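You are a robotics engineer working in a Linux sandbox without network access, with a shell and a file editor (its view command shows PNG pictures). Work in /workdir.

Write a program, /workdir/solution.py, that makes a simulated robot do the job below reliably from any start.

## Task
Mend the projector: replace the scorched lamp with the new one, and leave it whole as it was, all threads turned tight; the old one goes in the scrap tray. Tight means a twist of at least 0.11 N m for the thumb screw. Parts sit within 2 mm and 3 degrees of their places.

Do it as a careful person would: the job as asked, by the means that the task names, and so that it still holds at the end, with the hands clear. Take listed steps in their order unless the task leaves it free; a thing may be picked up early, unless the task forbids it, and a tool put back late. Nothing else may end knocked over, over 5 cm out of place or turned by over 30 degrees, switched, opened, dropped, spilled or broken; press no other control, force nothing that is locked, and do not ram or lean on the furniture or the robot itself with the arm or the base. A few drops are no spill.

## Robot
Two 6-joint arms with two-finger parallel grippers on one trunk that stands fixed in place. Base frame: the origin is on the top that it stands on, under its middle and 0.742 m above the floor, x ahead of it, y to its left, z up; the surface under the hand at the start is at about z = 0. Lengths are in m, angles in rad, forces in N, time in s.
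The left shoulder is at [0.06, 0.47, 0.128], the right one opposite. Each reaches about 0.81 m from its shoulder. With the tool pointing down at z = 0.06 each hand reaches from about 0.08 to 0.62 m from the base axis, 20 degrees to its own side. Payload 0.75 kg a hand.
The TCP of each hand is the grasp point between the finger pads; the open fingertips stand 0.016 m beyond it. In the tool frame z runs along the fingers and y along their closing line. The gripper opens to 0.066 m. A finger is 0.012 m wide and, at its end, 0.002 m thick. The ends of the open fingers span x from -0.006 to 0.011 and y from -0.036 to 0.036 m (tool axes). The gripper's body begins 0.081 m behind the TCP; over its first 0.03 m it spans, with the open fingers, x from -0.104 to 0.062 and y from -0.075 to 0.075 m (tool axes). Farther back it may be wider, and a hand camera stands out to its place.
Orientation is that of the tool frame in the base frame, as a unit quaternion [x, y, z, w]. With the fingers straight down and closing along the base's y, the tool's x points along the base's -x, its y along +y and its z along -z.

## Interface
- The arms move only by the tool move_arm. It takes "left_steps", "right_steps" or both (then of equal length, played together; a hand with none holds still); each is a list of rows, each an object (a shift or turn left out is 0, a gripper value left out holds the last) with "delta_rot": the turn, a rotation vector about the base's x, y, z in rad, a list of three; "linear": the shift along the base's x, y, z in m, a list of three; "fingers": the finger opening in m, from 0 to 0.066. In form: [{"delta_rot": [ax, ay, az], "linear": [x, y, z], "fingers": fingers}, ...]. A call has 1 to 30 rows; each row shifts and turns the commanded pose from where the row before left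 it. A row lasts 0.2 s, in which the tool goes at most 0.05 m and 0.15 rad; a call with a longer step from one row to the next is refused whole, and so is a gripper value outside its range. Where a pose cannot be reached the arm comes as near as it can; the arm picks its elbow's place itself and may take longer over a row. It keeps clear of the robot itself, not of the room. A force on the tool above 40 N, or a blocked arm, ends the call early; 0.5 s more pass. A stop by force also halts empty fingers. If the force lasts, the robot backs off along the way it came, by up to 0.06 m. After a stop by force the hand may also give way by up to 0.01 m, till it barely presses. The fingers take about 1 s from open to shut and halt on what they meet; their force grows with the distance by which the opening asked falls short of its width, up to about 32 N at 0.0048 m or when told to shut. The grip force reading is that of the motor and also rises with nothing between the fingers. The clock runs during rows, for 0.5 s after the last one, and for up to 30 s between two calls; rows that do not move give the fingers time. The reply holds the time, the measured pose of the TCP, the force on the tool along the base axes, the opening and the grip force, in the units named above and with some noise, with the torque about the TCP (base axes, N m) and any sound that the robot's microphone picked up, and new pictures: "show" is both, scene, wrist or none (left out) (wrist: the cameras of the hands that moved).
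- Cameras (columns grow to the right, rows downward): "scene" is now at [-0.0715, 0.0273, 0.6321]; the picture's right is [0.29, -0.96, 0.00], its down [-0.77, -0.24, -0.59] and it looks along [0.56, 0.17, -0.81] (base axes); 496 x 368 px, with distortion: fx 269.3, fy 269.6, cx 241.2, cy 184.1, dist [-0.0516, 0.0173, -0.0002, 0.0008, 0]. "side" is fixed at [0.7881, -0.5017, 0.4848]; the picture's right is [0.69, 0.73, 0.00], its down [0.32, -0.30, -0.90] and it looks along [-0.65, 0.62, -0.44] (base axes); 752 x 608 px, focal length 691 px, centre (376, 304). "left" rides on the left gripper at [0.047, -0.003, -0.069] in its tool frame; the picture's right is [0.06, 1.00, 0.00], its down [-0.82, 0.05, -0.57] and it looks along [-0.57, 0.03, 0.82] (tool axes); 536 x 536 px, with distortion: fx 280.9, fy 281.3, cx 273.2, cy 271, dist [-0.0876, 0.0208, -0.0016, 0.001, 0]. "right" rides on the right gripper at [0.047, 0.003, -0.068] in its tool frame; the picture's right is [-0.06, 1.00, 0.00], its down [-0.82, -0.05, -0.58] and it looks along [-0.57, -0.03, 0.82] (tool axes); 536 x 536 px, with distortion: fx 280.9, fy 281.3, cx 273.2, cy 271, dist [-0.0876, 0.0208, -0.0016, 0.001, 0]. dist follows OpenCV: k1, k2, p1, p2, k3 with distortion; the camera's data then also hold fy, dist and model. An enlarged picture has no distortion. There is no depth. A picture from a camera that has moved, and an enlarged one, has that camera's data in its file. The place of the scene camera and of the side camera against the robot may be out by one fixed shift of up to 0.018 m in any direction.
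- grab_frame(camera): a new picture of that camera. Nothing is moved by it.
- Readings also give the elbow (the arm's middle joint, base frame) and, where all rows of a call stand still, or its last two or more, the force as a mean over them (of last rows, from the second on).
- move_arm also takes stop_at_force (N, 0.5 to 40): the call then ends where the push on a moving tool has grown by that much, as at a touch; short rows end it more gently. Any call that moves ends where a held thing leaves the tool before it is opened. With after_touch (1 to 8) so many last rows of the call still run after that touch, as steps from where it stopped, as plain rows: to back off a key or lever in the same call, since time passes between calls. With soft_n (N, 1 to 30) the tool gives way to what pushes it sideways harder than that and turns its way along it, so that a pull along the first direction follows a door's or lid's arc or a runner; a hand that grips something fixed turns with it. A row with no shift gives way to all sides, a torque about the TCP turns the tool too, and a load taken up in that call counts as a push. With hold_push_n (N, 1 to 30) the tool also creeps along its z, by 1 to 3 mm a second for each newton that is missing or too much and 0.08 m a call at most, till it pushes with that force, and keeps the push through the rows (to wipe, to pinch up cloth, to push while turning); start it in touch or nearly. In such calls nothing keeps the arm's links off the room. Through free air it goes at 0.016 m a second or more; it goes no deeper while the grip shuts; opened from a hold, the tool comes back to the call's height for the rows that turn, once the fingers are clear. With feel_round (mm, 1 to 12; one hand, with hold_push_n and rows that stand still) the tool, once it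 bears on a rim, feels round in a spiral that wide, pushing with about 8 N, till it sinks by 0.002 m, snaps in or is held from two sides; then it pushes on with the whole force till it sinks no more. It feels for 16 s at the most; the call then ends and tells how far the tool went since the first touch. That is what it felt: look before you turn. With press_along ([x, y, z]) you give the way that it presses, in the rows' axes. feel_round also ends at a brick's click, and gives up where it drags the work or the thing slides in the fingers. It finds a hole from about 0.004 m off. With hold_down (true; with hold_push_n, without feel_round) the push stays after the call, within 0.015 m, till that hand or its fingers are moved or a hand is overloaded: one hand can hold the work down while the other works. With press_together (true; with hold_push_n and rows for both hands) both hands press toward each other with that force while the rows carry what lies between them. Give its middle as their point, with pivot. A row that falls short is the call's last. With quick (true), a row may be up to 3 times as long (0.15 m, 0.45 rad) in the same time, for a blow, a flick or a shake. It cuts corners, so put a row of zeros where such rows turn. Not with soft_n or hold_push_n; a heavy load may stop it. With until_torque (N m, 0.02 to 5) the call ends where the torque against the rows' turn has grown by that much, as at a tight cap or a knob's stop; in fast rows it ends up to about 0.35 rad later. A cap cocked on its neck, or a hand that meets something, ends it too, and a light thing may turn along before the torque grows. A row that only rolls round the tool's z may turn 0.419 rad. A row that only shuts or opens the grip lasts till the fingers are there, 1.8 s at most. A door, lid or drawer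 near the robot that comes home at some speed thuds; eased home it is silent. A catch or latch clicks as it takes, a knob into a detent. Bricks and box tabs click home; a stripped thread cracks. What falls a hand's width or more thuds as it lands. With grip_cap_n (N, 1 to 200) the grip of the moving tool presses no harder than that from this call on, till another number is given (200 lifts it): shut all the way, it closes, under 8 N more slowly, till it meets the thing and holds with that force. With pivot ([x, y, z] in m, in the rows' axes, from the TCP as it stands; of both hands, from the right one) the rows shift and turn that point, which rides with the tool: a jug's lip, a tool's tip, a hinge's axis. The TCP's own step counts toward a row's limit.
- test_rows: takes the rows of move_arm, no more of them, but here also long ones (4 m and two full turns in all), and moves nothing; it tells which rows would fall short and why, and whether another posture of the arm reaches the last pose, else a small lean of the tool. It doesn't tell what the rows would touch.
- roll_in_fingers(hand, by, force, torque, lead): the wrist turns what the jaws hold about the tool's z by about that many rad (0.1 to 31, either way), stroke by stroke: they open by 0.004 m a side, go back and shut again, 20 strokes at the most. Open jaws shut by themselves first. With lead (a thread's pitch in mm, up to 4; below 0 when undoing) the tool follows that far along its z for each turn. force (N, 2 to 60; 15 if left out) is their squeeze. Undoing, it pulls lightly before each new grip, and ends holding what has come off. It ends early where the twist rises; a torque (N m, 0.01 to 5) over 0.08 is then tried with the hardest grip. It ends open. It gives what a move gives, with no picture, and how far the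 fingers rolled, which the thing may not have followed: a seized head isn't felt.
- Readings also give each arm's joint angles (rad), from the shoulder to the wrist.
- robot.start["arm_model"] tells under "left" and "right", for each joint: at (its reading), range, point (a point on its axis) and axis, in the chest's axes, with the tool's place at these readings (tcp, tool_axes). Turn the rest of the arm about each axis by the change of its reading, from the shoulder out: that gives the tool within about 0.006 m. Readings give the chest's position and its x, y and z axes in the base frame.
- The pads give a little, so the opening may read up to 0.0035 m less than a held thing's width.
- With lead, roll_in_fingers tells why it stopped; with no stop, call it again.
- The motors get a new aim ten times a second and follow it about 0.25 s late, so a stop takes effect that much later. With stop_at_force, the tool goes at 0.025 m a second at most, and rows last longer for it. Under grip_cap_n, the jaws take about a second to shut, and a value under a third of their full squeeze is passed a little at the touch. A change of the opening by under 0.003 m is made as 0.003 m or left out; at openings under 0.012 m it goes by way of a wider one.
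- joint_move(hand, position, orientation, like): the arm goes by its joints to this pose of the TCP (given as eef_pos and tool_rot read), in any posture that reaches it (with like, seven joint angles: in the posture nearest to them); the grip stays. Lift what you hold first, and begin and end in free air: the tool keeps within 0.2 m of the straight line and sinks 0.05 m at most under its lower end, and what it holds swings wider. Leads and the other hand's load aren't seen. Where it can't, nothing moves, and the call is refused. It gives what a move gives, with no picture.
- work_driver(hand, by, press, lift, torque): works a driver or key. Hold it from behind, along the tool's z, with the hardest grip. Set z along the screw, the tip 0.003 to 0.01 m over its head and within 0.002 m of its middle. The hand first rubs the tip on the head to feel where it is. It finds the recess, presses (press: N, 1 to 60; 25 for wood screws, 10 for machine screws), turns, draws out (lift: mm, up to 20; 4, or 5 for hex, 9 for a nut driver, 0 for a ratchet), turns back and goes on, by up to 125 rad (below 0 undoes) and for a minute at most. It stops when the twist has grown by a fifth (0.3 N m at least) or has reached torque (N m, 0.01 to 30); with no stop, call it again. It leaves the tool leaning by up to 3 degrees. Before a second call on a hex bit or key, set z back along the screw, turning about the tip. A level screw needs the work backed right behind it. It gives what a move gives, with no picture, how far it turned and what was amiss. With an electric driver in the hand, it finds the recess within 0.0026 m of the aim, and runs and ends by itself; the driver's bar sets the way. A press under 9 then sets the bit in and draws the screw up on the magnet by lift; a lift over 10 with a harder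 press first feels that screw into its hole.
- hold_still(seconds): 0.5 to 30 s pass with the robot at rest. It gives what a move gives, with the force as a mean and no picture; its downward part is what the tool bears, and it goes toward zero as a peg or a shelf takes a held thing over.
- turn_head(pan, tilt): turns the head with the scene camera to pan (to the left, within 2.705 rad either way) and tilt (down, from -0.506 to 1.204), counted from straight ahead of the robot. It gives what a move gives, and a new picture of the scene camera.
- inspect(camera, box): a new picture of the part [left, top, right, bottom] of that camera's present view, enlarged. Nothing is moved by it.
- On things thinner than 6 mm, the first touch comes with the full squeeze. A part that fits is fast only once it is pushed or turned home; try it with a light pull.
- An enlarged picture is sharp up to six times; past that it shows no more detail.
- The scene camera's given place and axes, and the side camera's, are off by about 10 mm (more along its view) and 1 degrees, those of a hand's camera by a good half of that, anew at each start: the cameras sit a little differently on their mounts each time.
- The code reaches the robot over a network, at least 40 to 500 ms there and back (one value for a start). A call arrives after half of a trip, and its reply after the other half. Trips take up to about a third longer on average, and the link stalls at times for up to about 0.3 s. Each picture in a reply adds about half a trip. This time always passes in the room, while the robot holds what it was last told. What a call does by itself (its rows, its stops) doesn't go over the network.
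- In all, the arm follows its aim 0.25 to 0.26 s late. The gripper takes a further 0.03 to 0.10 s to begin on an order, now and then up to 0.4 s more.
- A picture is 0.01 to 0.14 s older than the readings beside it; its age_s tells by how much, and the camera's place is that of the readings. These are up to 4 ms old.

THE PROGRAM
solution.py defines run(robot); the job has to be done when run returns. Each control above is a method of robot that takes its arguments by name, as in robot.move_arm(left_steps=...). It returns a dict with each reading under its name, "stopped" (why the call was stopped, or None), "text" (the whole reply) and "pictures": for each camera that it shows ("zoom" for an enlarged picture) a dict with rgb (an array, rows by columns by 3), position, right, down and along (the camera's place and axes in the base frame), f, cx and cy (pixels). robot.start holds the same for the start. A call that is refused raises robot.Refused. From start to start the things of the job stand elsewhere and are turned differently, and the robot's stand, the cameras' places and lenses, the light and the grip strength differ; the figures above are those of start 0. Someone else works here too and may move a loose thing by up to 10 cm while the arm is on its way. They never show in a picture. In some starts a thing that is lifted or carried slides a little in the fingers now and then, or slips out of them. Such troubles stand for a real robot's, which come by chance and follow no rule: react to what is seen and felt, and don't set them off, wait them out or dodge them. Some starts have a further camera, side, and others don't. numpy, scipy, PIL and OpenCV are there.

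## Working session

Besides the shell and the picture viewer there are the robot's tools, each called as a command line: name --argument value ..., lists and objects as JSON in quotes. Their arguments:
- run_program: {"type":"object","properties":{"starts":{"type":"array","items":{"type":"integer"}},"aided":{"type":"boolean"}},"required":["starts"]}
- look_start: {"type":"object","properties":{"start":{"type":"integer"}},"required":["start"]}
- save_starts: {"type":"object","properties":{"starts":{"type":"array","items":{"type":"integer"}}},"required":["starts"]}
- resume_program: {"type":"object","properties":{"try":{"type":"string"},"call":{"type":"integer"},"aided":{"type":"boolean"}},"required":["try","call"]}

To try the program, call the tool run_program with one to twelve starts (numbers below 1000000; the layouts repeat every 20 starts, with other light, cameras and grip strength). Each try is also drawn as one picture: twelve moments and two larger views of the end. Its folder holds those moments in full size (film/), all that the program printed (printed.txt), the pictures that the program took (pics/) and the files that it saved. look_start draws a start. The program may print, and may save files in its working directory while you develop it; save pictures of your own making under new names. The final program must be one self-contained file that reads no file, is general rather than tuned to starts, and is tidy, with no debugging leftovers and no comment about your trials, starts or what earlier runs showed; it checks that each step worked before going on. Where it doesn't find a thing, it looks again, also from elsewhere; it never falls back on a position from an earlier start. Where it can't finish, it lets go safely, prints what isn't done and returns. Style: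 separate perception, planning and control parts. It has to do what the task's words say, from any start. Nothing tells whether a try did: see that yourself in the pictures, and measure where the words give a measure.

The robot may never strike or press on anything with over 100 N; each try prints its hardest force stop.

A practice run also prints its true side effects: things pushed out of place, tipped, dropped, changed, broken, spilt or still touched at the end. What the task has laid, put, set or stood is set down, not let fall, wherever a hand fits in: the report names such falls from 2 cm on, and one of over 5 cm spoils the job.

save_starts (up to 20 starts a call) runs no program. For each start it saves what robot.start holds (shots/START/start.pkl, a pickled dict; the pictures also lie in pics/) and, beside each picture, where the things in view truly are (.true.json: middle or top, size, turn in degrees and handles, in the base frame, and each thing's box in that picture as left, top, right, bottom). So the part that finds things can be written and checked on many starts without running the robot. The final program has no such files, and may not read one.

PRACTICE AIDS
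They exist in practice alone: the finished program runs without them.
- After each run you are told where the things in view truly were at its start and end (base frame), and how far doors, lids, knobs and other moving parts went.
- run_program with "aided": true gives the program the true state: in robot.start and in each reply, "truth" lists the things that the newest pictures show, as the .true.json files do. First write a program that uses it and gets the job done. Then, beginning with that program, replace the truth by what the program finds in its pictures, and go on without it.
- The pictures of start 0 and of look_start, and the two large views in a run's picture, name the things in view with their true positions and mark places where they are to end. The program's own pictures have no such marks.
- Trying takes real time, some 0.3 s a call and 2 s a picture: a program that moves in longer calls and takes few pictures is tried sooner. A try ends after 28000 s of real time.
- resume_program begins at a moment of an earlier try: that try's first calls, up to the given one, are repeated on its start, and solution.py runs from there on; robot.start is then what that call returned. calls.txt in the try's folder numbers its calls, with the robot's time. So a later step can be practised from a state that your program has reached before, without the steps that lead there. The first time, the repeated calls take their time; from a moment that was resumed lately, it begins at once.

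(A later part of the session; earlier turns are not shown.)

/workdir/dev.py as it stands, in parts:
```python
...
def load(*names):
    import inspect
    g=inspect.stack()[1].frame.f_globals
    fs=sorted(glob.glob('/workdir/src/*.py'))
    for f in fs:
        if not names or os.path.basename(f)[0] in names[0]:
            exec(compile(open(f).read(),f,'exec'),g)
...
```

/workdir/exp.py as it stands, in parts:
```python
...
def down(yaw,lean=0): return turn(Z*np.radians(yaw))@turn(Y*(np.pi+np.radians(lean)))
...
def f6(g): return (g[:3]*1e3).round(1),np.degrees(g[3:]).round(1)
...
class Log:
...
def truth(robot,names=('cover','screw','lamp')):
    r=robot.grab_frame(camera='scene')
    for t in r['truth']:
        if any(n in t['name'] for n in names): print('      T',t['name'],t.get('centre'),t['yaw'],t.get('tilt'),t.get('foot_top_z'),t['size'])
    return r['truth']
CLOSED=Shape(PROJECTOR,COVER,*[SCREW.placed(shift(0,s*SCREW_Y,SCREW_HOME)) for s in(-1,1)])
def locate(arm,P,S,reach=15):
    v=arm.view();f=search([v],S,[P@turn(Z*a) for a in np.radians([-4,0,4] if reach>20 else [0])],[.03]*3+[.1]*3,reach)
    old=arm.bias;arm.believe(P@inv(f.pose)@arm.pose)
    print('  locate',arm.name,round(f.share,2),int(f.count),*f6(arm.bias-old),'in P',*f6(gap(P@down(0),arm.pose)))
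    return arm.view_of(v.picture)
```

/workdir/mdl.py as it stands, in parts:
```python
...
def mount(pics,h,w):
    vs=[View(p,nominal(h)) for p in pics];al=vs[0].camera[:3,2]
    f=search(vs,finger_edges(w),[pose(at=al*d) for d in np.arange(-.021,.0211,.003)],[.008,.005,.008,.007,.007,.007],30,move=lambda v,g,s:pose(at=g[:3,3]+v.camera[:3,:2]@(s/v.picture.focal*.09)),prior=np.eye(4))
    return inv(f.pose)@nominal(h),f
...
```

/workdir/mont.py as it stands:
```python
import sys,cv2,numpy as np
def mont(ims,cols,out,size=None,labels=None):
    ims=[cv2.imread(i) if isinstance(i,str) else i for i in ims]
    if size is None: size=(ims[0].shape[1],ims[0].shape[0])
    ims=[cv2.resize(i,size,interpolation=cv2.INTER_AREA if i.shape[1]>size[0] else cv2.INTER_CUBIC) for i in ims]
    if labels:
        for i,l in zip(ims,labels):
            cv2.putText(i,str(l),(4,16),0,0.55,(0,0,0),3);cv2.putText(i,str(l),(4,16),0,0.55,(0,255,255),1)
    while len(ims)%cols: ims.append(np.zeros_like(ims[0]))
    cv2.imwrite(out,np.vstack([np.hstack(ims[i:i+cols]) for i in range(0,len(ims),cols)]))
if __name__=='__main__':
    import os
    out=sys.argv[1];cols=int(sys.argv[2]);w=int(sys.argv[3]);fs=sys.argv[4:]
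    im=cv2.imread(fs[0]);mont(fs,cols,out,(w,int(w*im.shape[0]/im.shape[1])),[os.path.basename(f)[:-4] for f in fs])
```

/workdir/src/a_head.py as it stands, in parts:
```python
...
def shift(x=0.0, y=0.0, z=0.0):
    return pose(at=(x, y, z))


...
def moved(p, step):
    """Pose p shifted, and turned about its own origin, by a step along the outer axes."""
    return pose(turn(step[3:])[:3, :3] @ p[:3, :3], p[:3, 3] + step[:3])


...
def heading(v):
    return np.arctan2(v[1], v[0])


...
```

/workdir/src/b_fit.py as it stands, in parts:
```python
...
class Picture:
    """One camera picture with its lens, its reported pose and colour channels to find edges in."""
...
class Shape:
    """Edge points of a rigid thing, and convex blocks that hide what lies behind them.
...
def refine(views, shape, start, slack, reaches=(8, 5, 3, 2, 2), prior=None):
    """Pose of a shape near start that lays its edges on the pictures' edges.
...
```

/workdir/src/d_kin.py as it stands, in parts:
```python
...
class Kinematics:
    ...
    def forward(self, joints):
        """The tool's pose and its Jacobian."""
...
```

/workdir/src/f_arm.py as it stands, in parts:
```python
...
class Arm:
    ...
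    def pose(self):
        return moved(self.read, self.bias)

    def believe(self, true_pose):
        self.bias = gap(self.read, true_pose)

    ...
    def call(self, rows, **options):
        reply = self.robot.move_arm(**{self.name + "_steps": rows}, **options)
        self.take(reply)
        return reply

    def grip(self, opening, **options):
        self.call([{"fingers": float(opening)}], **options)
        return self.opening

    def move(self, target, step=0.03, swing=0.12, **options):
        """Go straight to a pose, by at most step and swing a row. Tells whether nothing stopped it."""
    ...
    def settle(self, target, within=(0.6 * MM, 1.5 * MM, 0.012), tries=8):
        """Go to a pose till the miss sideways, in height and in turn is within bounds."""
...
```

View /workdir/v/a.png

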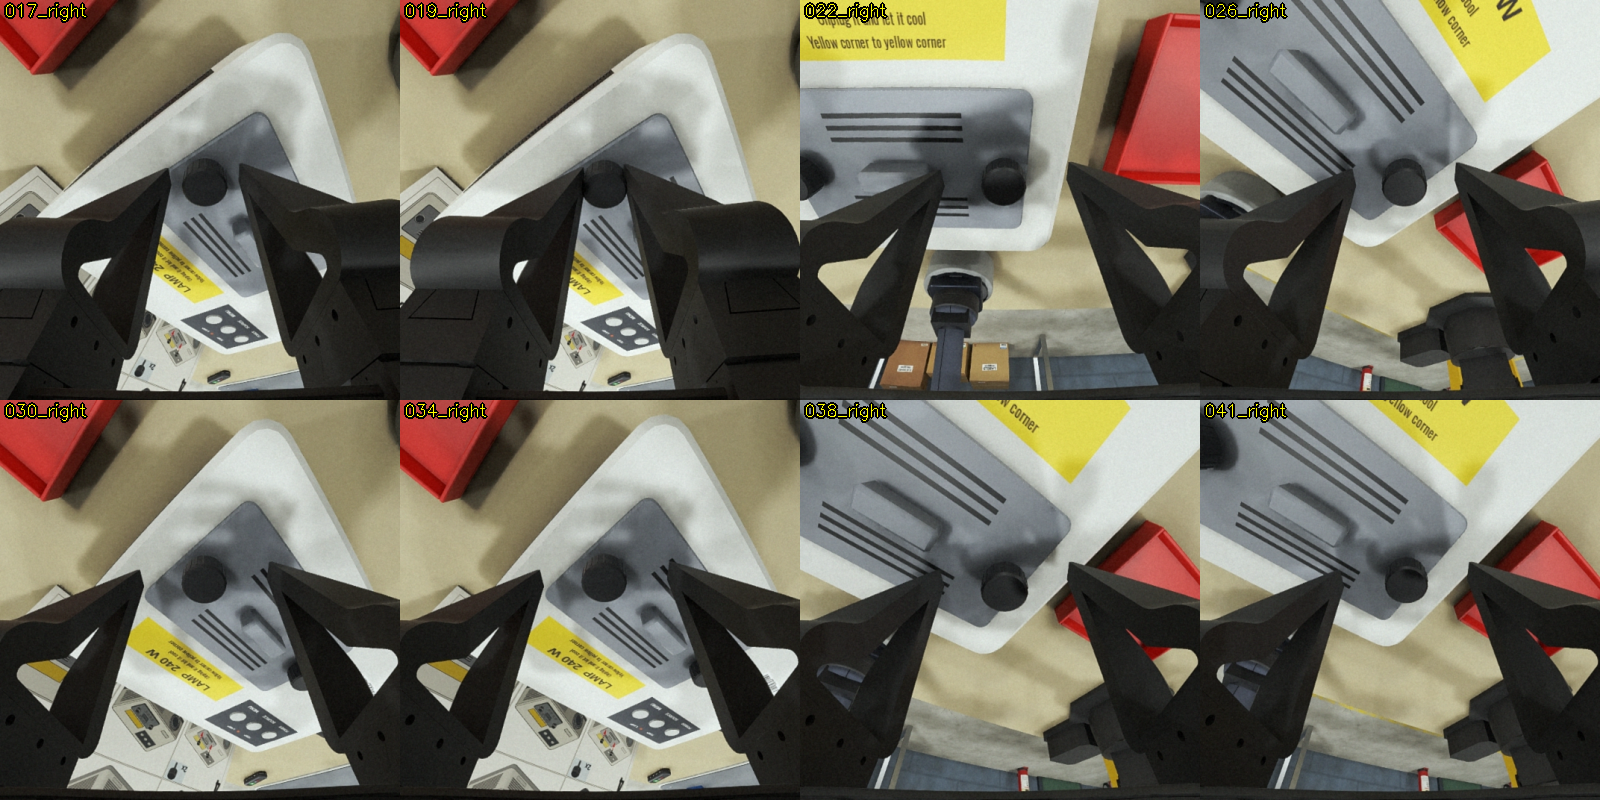

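```bash
cd /workdir
cat >> exp.py <<'E'
def screwpose(v,P,s,h):
    S=P@shift(0,s*SCREW_Y,h)
    f=refine([v],SCREW,S,[.0003,.0003,.004,.01,.01,.001],(6,4,3,2))
    return (inv(P)@f.pose)[:3,3],f.share
def roll_rows(a,by):
    n=int(abs(by)/.41)+1
    z=moved(a.read,a.kinematics.forward(a.joints)[1]@a.trail)[:3,2]
    return [{'delta_rot':(z*by/n).tolist()}]*n
def dump(name,robot,*arms,**k):
    pickle.dump((robot.n,[{x:y for x,y in a.__dict__.items() if x not in('robot','reply')} for a in arms],k),open(f'/workdir/st_{name}.pkl','wb'));print('DUMP',name,robot.n)
def undump(name,robot):
    n,ds,k=pickle.load(open(f'/workdir/st_{name}.pkl','rb'));robot.n=n;out=[]
    for d in ds:
        a=Arm.__new__(Arm);a.__dict__.update(d);a.robot=robot;out.append(a)
    return out,k
E
cat > solution.py <<'E'
import sys,time
sys.path.insert(0,'/workdir')
from exp import *
def run(robot):
    robot=Log(robot);t0=time.time()
    L,R=Arm(robot,'left'),Arm(robot,'right')
    for a in(L,R): a.mount,f=mdl.mount([Picture(robot.start['pictures'][a.name])],a.name,.066)
    c=[t for t in robot.start['truth'] if t['name']=='lamp cover'][0]['centre'];P=shift(c[0],c[1],TOP)
    L.move(shift(.3,.36,.25)@down(0))
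    PC=Shape(PROJECTOR,COVER)
    for a in(R,):
        S=P@shift(0,a.side*SCREW_Y,0)
        a.move(S@shift(z=.08)@down(-a.side*60));a.grip(.032);locate(a,P,CLOSED,40)
        a.settle(S@shift(z=.045)@down(-a.side*60));locate(a,P,CLOSED)
        sg=-a.side
        a.call(roll_rows(a,(2.85-sg*a.joints[5])));print(a.joints)
        yaw=np.degrees(heading(a.pose[:3,1]))-90
        h=SCREW_HOME
        for k in range(20):
            a.settle(S@shift(z=h+.003)@down(yaw),(.001,.002,.02))
            a.call([{'fingers':0.0}]+roll_rows(a,-5.7),grip_cap_n=20);tq=a.reply[a.name+'_torque'];w=a.opening;g=gap(S@down(yaw),a.pose)
            a.call([{'fingers':0.032}]+roll_rows(a,5.7))
            v=locate(a,P,PC);p,sh=screwpose(v,P,a.side,h);h=p[2]
            print(k,a.reply['t'],round(time.time()-t0),w,tq,f6(g),(p*1e3).round(2),round(sh,2));truth(robot,['screw'])
        dump('r',robot,L,R,P=P)
E
```

```text
(no output)
```

run_program --starts '[3]' --aided true

```text
start 3: the program ran to its end; ended at 244 s after 144 calls; force stops 0; side effects: none; picture: runs/006_start3/film.png
truly, at the start (base frame, m): lamp cover middle [0.221, -0.002, 0.115], turned -90.0 degrees; new lamp middle [0.271, 0.329, 0.03], turned 171.0 degrees; thumb screw middle [0.221, 0.054, 0.113], turned -90.0 degrees; thumb screw middle [0.221, -0.058, 0.113], turned -90.0 degrees; scrap tray top [0.24, -0.26, 0.004], turned -90.0 degrees; white projector middle [0.251, 0.05, 0.054], turned -90.0 degrees; scrap tray middle [0.24, -0.26, 0.014], turned -90.0 degrees; leaflet middle [0.513, 0.073, 0.133], turned -93.0 degrees
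truly, at the end (base frame, m): lamp cover middle [0.221, -0.002, 0.115], turned -90.0 degrees; new lamp middle [0.271, 0.329, 0.03], turned 171.0 degrees; thumb screw middle [0.221, 0.054, 0.113], turned -90.0 degrees; thumb screw middle [0.223, -0.059, 0.117], turned -165.0 degrees; scrap tray top [0.24, -0.26, 0.004], turned -90.0 degrees; white projector middle [0.251, 0.05, 0.054], turned -90.0 degrees; scrap tray middle [0.24, -0.26, 0.014], turned -90.0 degrees; leaflet middle [0.513, 0.073, 0.133], turned -93.0 degrees
0.221, -0.058, 0.117] 114.0 0 [0.102, 0.133] [0.021, 0.021, 0.031]
  locate right 0.91 334 [ 0.1 -0.   0.2] [-0.1  0.   0. ] in P [  2.6 -52.6  21.5] [ -1.3  -0.  -89.8]
14 181.3 193 0.0205 [-0.28, 0.02, 0.0] (array([ 0.1,  1.1, 28.7]), array([ -0.5,  -0.9, -33.7])) [ -0.17 -56.06  25.76] 0.94
      T thumb screw [0.221, 0.054, 0.113] -90.0 0 [0.097, 0.128] [0.021, 0.021, 0.031]
      T thumb screw [0.221, -0.058, 0.117] 85.0 0 [0.102, 0.133] [0.021, 0.021, 0.031]
  locate right 0.92 337 [-0.2 -0.3 -0. ] [ 0.2 -0.1 -0. ] in P [  2.7 -53.1  22.7] [ -2.    0.4 -89.9]
15 192.9 204 0.0205 [-0.28, 0.0, 0.01] (array([ 0.4,  1.5, 28.8]), array([ -0.9,  -0.6, -33.7])) [ -0.07 -56.01  25.74] 0.94
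      T thumb screw [0.221, 0.054, 0.113] -90.0 0 [0.097, 0.128] [0.021, 0.021, 0.031]
      T thumb screw [0.221, -0.058, 0.117] 53.0 0 [0.102, 0.133] [0.021, 0.021, 0.031]
  locate right 0.9 323 [-0.   0.  -0.2] [-0.3  0.1 -0. ] in P [ -2.1 -54.9  28.1] [ -1.4  -0.4 -89.2]
16 206.9 219 0.0205 [-0.08, -0.06, 0.01] (array([ 0.2,  0.7, 30.2]), array([ -0.1,  -0.9, -33.3])) [ -0.01 -56.    25.63] 1.0
      T thumb screw [0.221, 0.054, 0.113] -90.0 0 [0.097, 0.128] [0.021, 0.021, 0.031]
      T thumb screw [0.221, -0.058, 0.117] 28.0 0 [0.102, 0.133] [0.021, 0.021, 0.031]
  locate right 0.91 326 [-0.1  0.1  0.3] [ 0.  -0.1  0.1] in P [ -0.1 -52.8  21.2] [ -1.6  -0.2 -89.7]
17 217.7 230 0.0207 [-0.17, 0.0, -0.1] (array([ 0.5,  1.9, 25.8]), array([ -0.8,  -0.8, -34.1])) [  0.01 -56.01  25.7 ] 0.91
      T thumb screw [0.221, 0.054, 0.113] -90.0 0 [0.097, 0.128] [0.021, 0.021, 0.031]
      T thumb screw [0.221, -0.058, 0.117] 29.0 0 [0.102, 0.133] [0.021, 0.021, 0.031]
  locate right 0.92 352 [-0.1 -0.2 -0.1] [-0.2  0.  -0.2] in P [  0.9 -54.9  33.4] [  0.3  -0.4 -89.9]
18 232.8 245 0.0205 [-0.2, -0.05, -0.01] (array([ 0.3,  2.2, 34.3]), array([  0.4,  -1. , -33.7])) [ -0.03 -56.    25.81] 0.09
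      T thumb screw [0.221, 0.054, 0.113] -90.0 0 [0.097, 0.128] [0.021, 0.021, 0.031]
      T thumb screw [0.224, -0.057, 0.117] -107.0 14 [0.099, 0.136] [0.021, 0.021, 0.031]
  locate right 0.92 349 [ 0.3  0.  -0.2] [ 0.2 -0.   0.2] in P [  0.1 -53.1  32.7] [ -0.3   0.2 -89. ]
19 243.8 259 0.0207 [-0.27, -0.03, -0.04] (array([-0.1,  2.3, 32.8]), array([ -0.4,  -0.8, -33.3])) [ -0.01 -56.03  28.62] 0.1
      T thumb screw [0.221, 0.054, 0.113] -90.0 0 [0.097, 0.128] [0.021, 0.021, 0.031]
      T thumb screw [0.223, -0.059, 0.117] -165.0 13 [0.099, 0.136] [0.021, 0.021, 0.031]
DUMP r 144
```

```bash
cd /workdir; d=$(ls -d runs/* | tail -1); grep -v -e '0.054, 0.113' -e locate $d/printed.txt | cut -c1-200; python3 mont.py v/a.png 4 400 $(ls $d/pics/*right*.png | tail -8)
```

```text
[ 1.23   0.349  1.342 -0.063  1.496  2.852]
0 24.0 21 0.0202 [-0.26, -0.07, -0.03] (array([-0.3,  0.8, 24.5]), array([  0.4,  -0.8, -33.2])) [ -0.01 -56.05  21.57] 0.97
      T thumb screw [0.221, -0.058, 0.113] -124.0 0 [0.098, 0.129] [0.021, 0.021, 0.031]
1 32.6 33 0.0205 [-0.25, -0.03, -0.03] (array([ 0.1,  1. , 25.3]), array([ -0.2,  -1.1, -33.8])) [  0.   -56.06  22.29] 1.0
      T thumb screw [0.221, -0.058, 0.114] -155.0 0 [0.098, 0.129] [0.021, 0.021, 0.031]
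2 41.4 43 0.0205 [-0.26, 0.0, -0.03] (array([ 0.1,  1.2, 26.2]), array([ -0.6,  -1.4, -33.6])) [ -0.02 -56.    23.08] 0.93
      T thumb screw [0.221, -0.058, 0.115] 174.0 0 [0.099, 0.13] [0.021, 0.021, 0.031]
3 51.2 54 0.0205 [-0.29, 0.01, -0.02] (array([-0.1,  0.4, 27.1]), array([ -0.1,  -0.5, -34.3])) [  0.06 -56.07  23.68] 0.92
      T thumb screw [0.221, -0.058, 0.115] 144.0 0 [0.1, 0.131] [0.021, 0.021, 0.031]
4 62.1 65 0.0205 [-0.24, 0.05, -0.01] (array([ 0.2,  0.9, 30.3]), array([ -0.5,  -0.9, -34. ])) [ -0.03 -56.    24.43] 0.94
      T thumb screw [0.221, -0.058, 0.116] 113.0 0 [0.101, 0.132] [0.021, 0.021, 0.031]
5 72.9 77 0.0205 [-0.3, -0.07, -0.06] (array([ 0.1,  0.7, 29.6]), array([ -0.1,  -1. , -34. ])) [  0.   -56.06  25.19] 0.93
      T thumb screw [0.221, -0.058, 0.117] 83.0 0 [0.101, 0.132] [0.021, 0.021, 0.031]
6 86.3 91 0.0205 [-0.14, -0.06, 0.0] (array([-0.7, -0.6, 26. ]), array([ -0.6,  -0.9, -34. ])) [ -0.   -56.04  25.65] 0.75
      T thumb screw [0.221, -0.058, 0.117] -15.0 0 [0.102, 0.133] [0.021, 0.021, 0.031]
7 99.0 107 0.0209 [-0.25, 0.06, 0.0] (array([ 1. ,  2.2, 29.3]), array([ -0.4,  -1.2, -34.3])) [ -0.26 -56.06  25.58] 0.91
      T thumb screw [0.221, -0.058, 0.117] -50.0 0 [0.102, 0.133] [0.021, 0.021, 0.031]
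8 111.8 121 0.0207 [-0.22, 0.09, -0.02] (array([ 0.5,  1.6, 29.7]), array([ -1.4,  -0.6, -33.7])) [ -0.22 -56.08  25.84] 0.82
      T thumb screw [0.221, -0.058, 0.117] -88.0 0 [0.102, 0.133] [0.021, 0.021, 0.031]
9 122.4 133 0.0202 [0.09, -0.05, 0.01] (array([-0.1,  0.5, 29.2]), array([ -0.6,  -0.5, -33.5])) [ -0.22 -56.05  25.77] 0.95
      T thumb screw [0.221, -0.058, 0.117] -122.0 0 [0.102, 0.133] [0.021, 0.021, 0.031]
10 134.1 146 0.0202 [-0.24, 0.05, -0.01] (array([-0.4,  0.7, 28.9]), array([ -0.9,  -1.3, -34. ])) [ -0.28 -56.02  25.9 ] 0.97
      T thumb screw [0.221, -0.058, 0.117] -155.0 0 [0.102, 0.133] [0.021, 0.021, 0.031]
11 148.1 158 0.0205 [-0.26, 0.04, 0.01] (array([ 0.9,  1.1, 28.2]), array([ -0.8,  -0.6, -34.1])) [ -0.13 -56.08  25.84] 1.0
      T thumb screw [0.221, -0.058, 0.117] 175.0 0 [0.102, 0.133] [0.021, 0.021, 0.031]
12 158.8 169 0.0205 [-0.27, 0.06, 0.01] (array([ 0.1,  0.3, 29.4]), array([ -1. ,  -0.7, -33.5])) [  0.01 -56.04  25.64] 0.86
      T thumb screw [0.221, -0.058, 0.117] 143.0 0 [0.102, 0.133] [0.021, 0.021, 0.031]
13 169.4 181 0.0205 [-0.3, 0.04, 0.0] (array([ 0. ,  0.7, 28.6]), array([ -1.1,  -0.6, -33.8])) [ -0.18 -56.03  25.71] 0.9
      T thumb screw [0.221, -0.058, 0.117] 114.0 0 [0.102, 0.133] [0.021, 0.021, 0.031]
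14 181.3 193 0.0205 [-0.28, 0.02, 0.0] (array([ 0.1,  1.1, 28.7]), array([ -0.5,  -0.9, -33.7])) [ -0.17 -56.06  25.76] 0.94
      T thumb screw [0.221, -0.058, 0.117] 85.0 0 [0.102, 0.133] [0.021, 0.021, 0.031]
15 192.9 204 0.0205 [-0.28, 0.0, 0.01] (array([ 0.4,  1.5, 28.8]), array([ -0.9,  -0.6, -33.7])) [ -0.07 -56.01  25.74] 0.94
      T thumb screw [0.221, -0.058, 0.117] 53.0 0 [0.102, 0.133] [0.021, 0.021, 0.031]
16 206.9 219 0.0205 [-0.08, -0.06, 0.01] (array([ 0.2,  0.7, 30.2]), array([ -0.1,  -0.9, -33.3])) [ -0.01 -56.    25.63] 1.0
      T thumb screw [0.221, -0.058, 0.117] 28.0 0 [0.102, 0.133] [0.021, 0.021, 0.031]
17 217.7 230 0.0207 [-0.17, 0.0, -0.1] (array([ 0.5,  1.9, 25.8]), array([ -0.8,  -0.8, -34.1])) [  0.01 -56.01  25.7 ] 0.91
      T thumb screw [0.221, -0.058, 0.117] 29.0 0 [0.102, 0.133] [0.021, 0.021, 0.031]
18 232.8 245 0.0205 [-0.2, -0.05, -0.01] (array([ 0.3,  2.2, 34.3]), array([  0.4,  -1. , -33.7])) [ -0.03 -56.    25.81] 0.09
      T thumb screw [0.224, -0.057, 0.117] -107.0 14 [0.099, 0.136] [0.021, 0.021, 0.031]
19 243.8 259 0.0207 [-0.27, -0.03, -0.04] (array([-0.1,  2.3, 32.8]), array([ -0.4,  -0.8, -33.3])) [ -0.01 -56.03  28.62] 0.1
      T thumb screw [0.223, -0.059, 0.117] -165.0 13 [0.099, 0.136] [0.021, 0.021, 0.031]
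DUMP r 144
```

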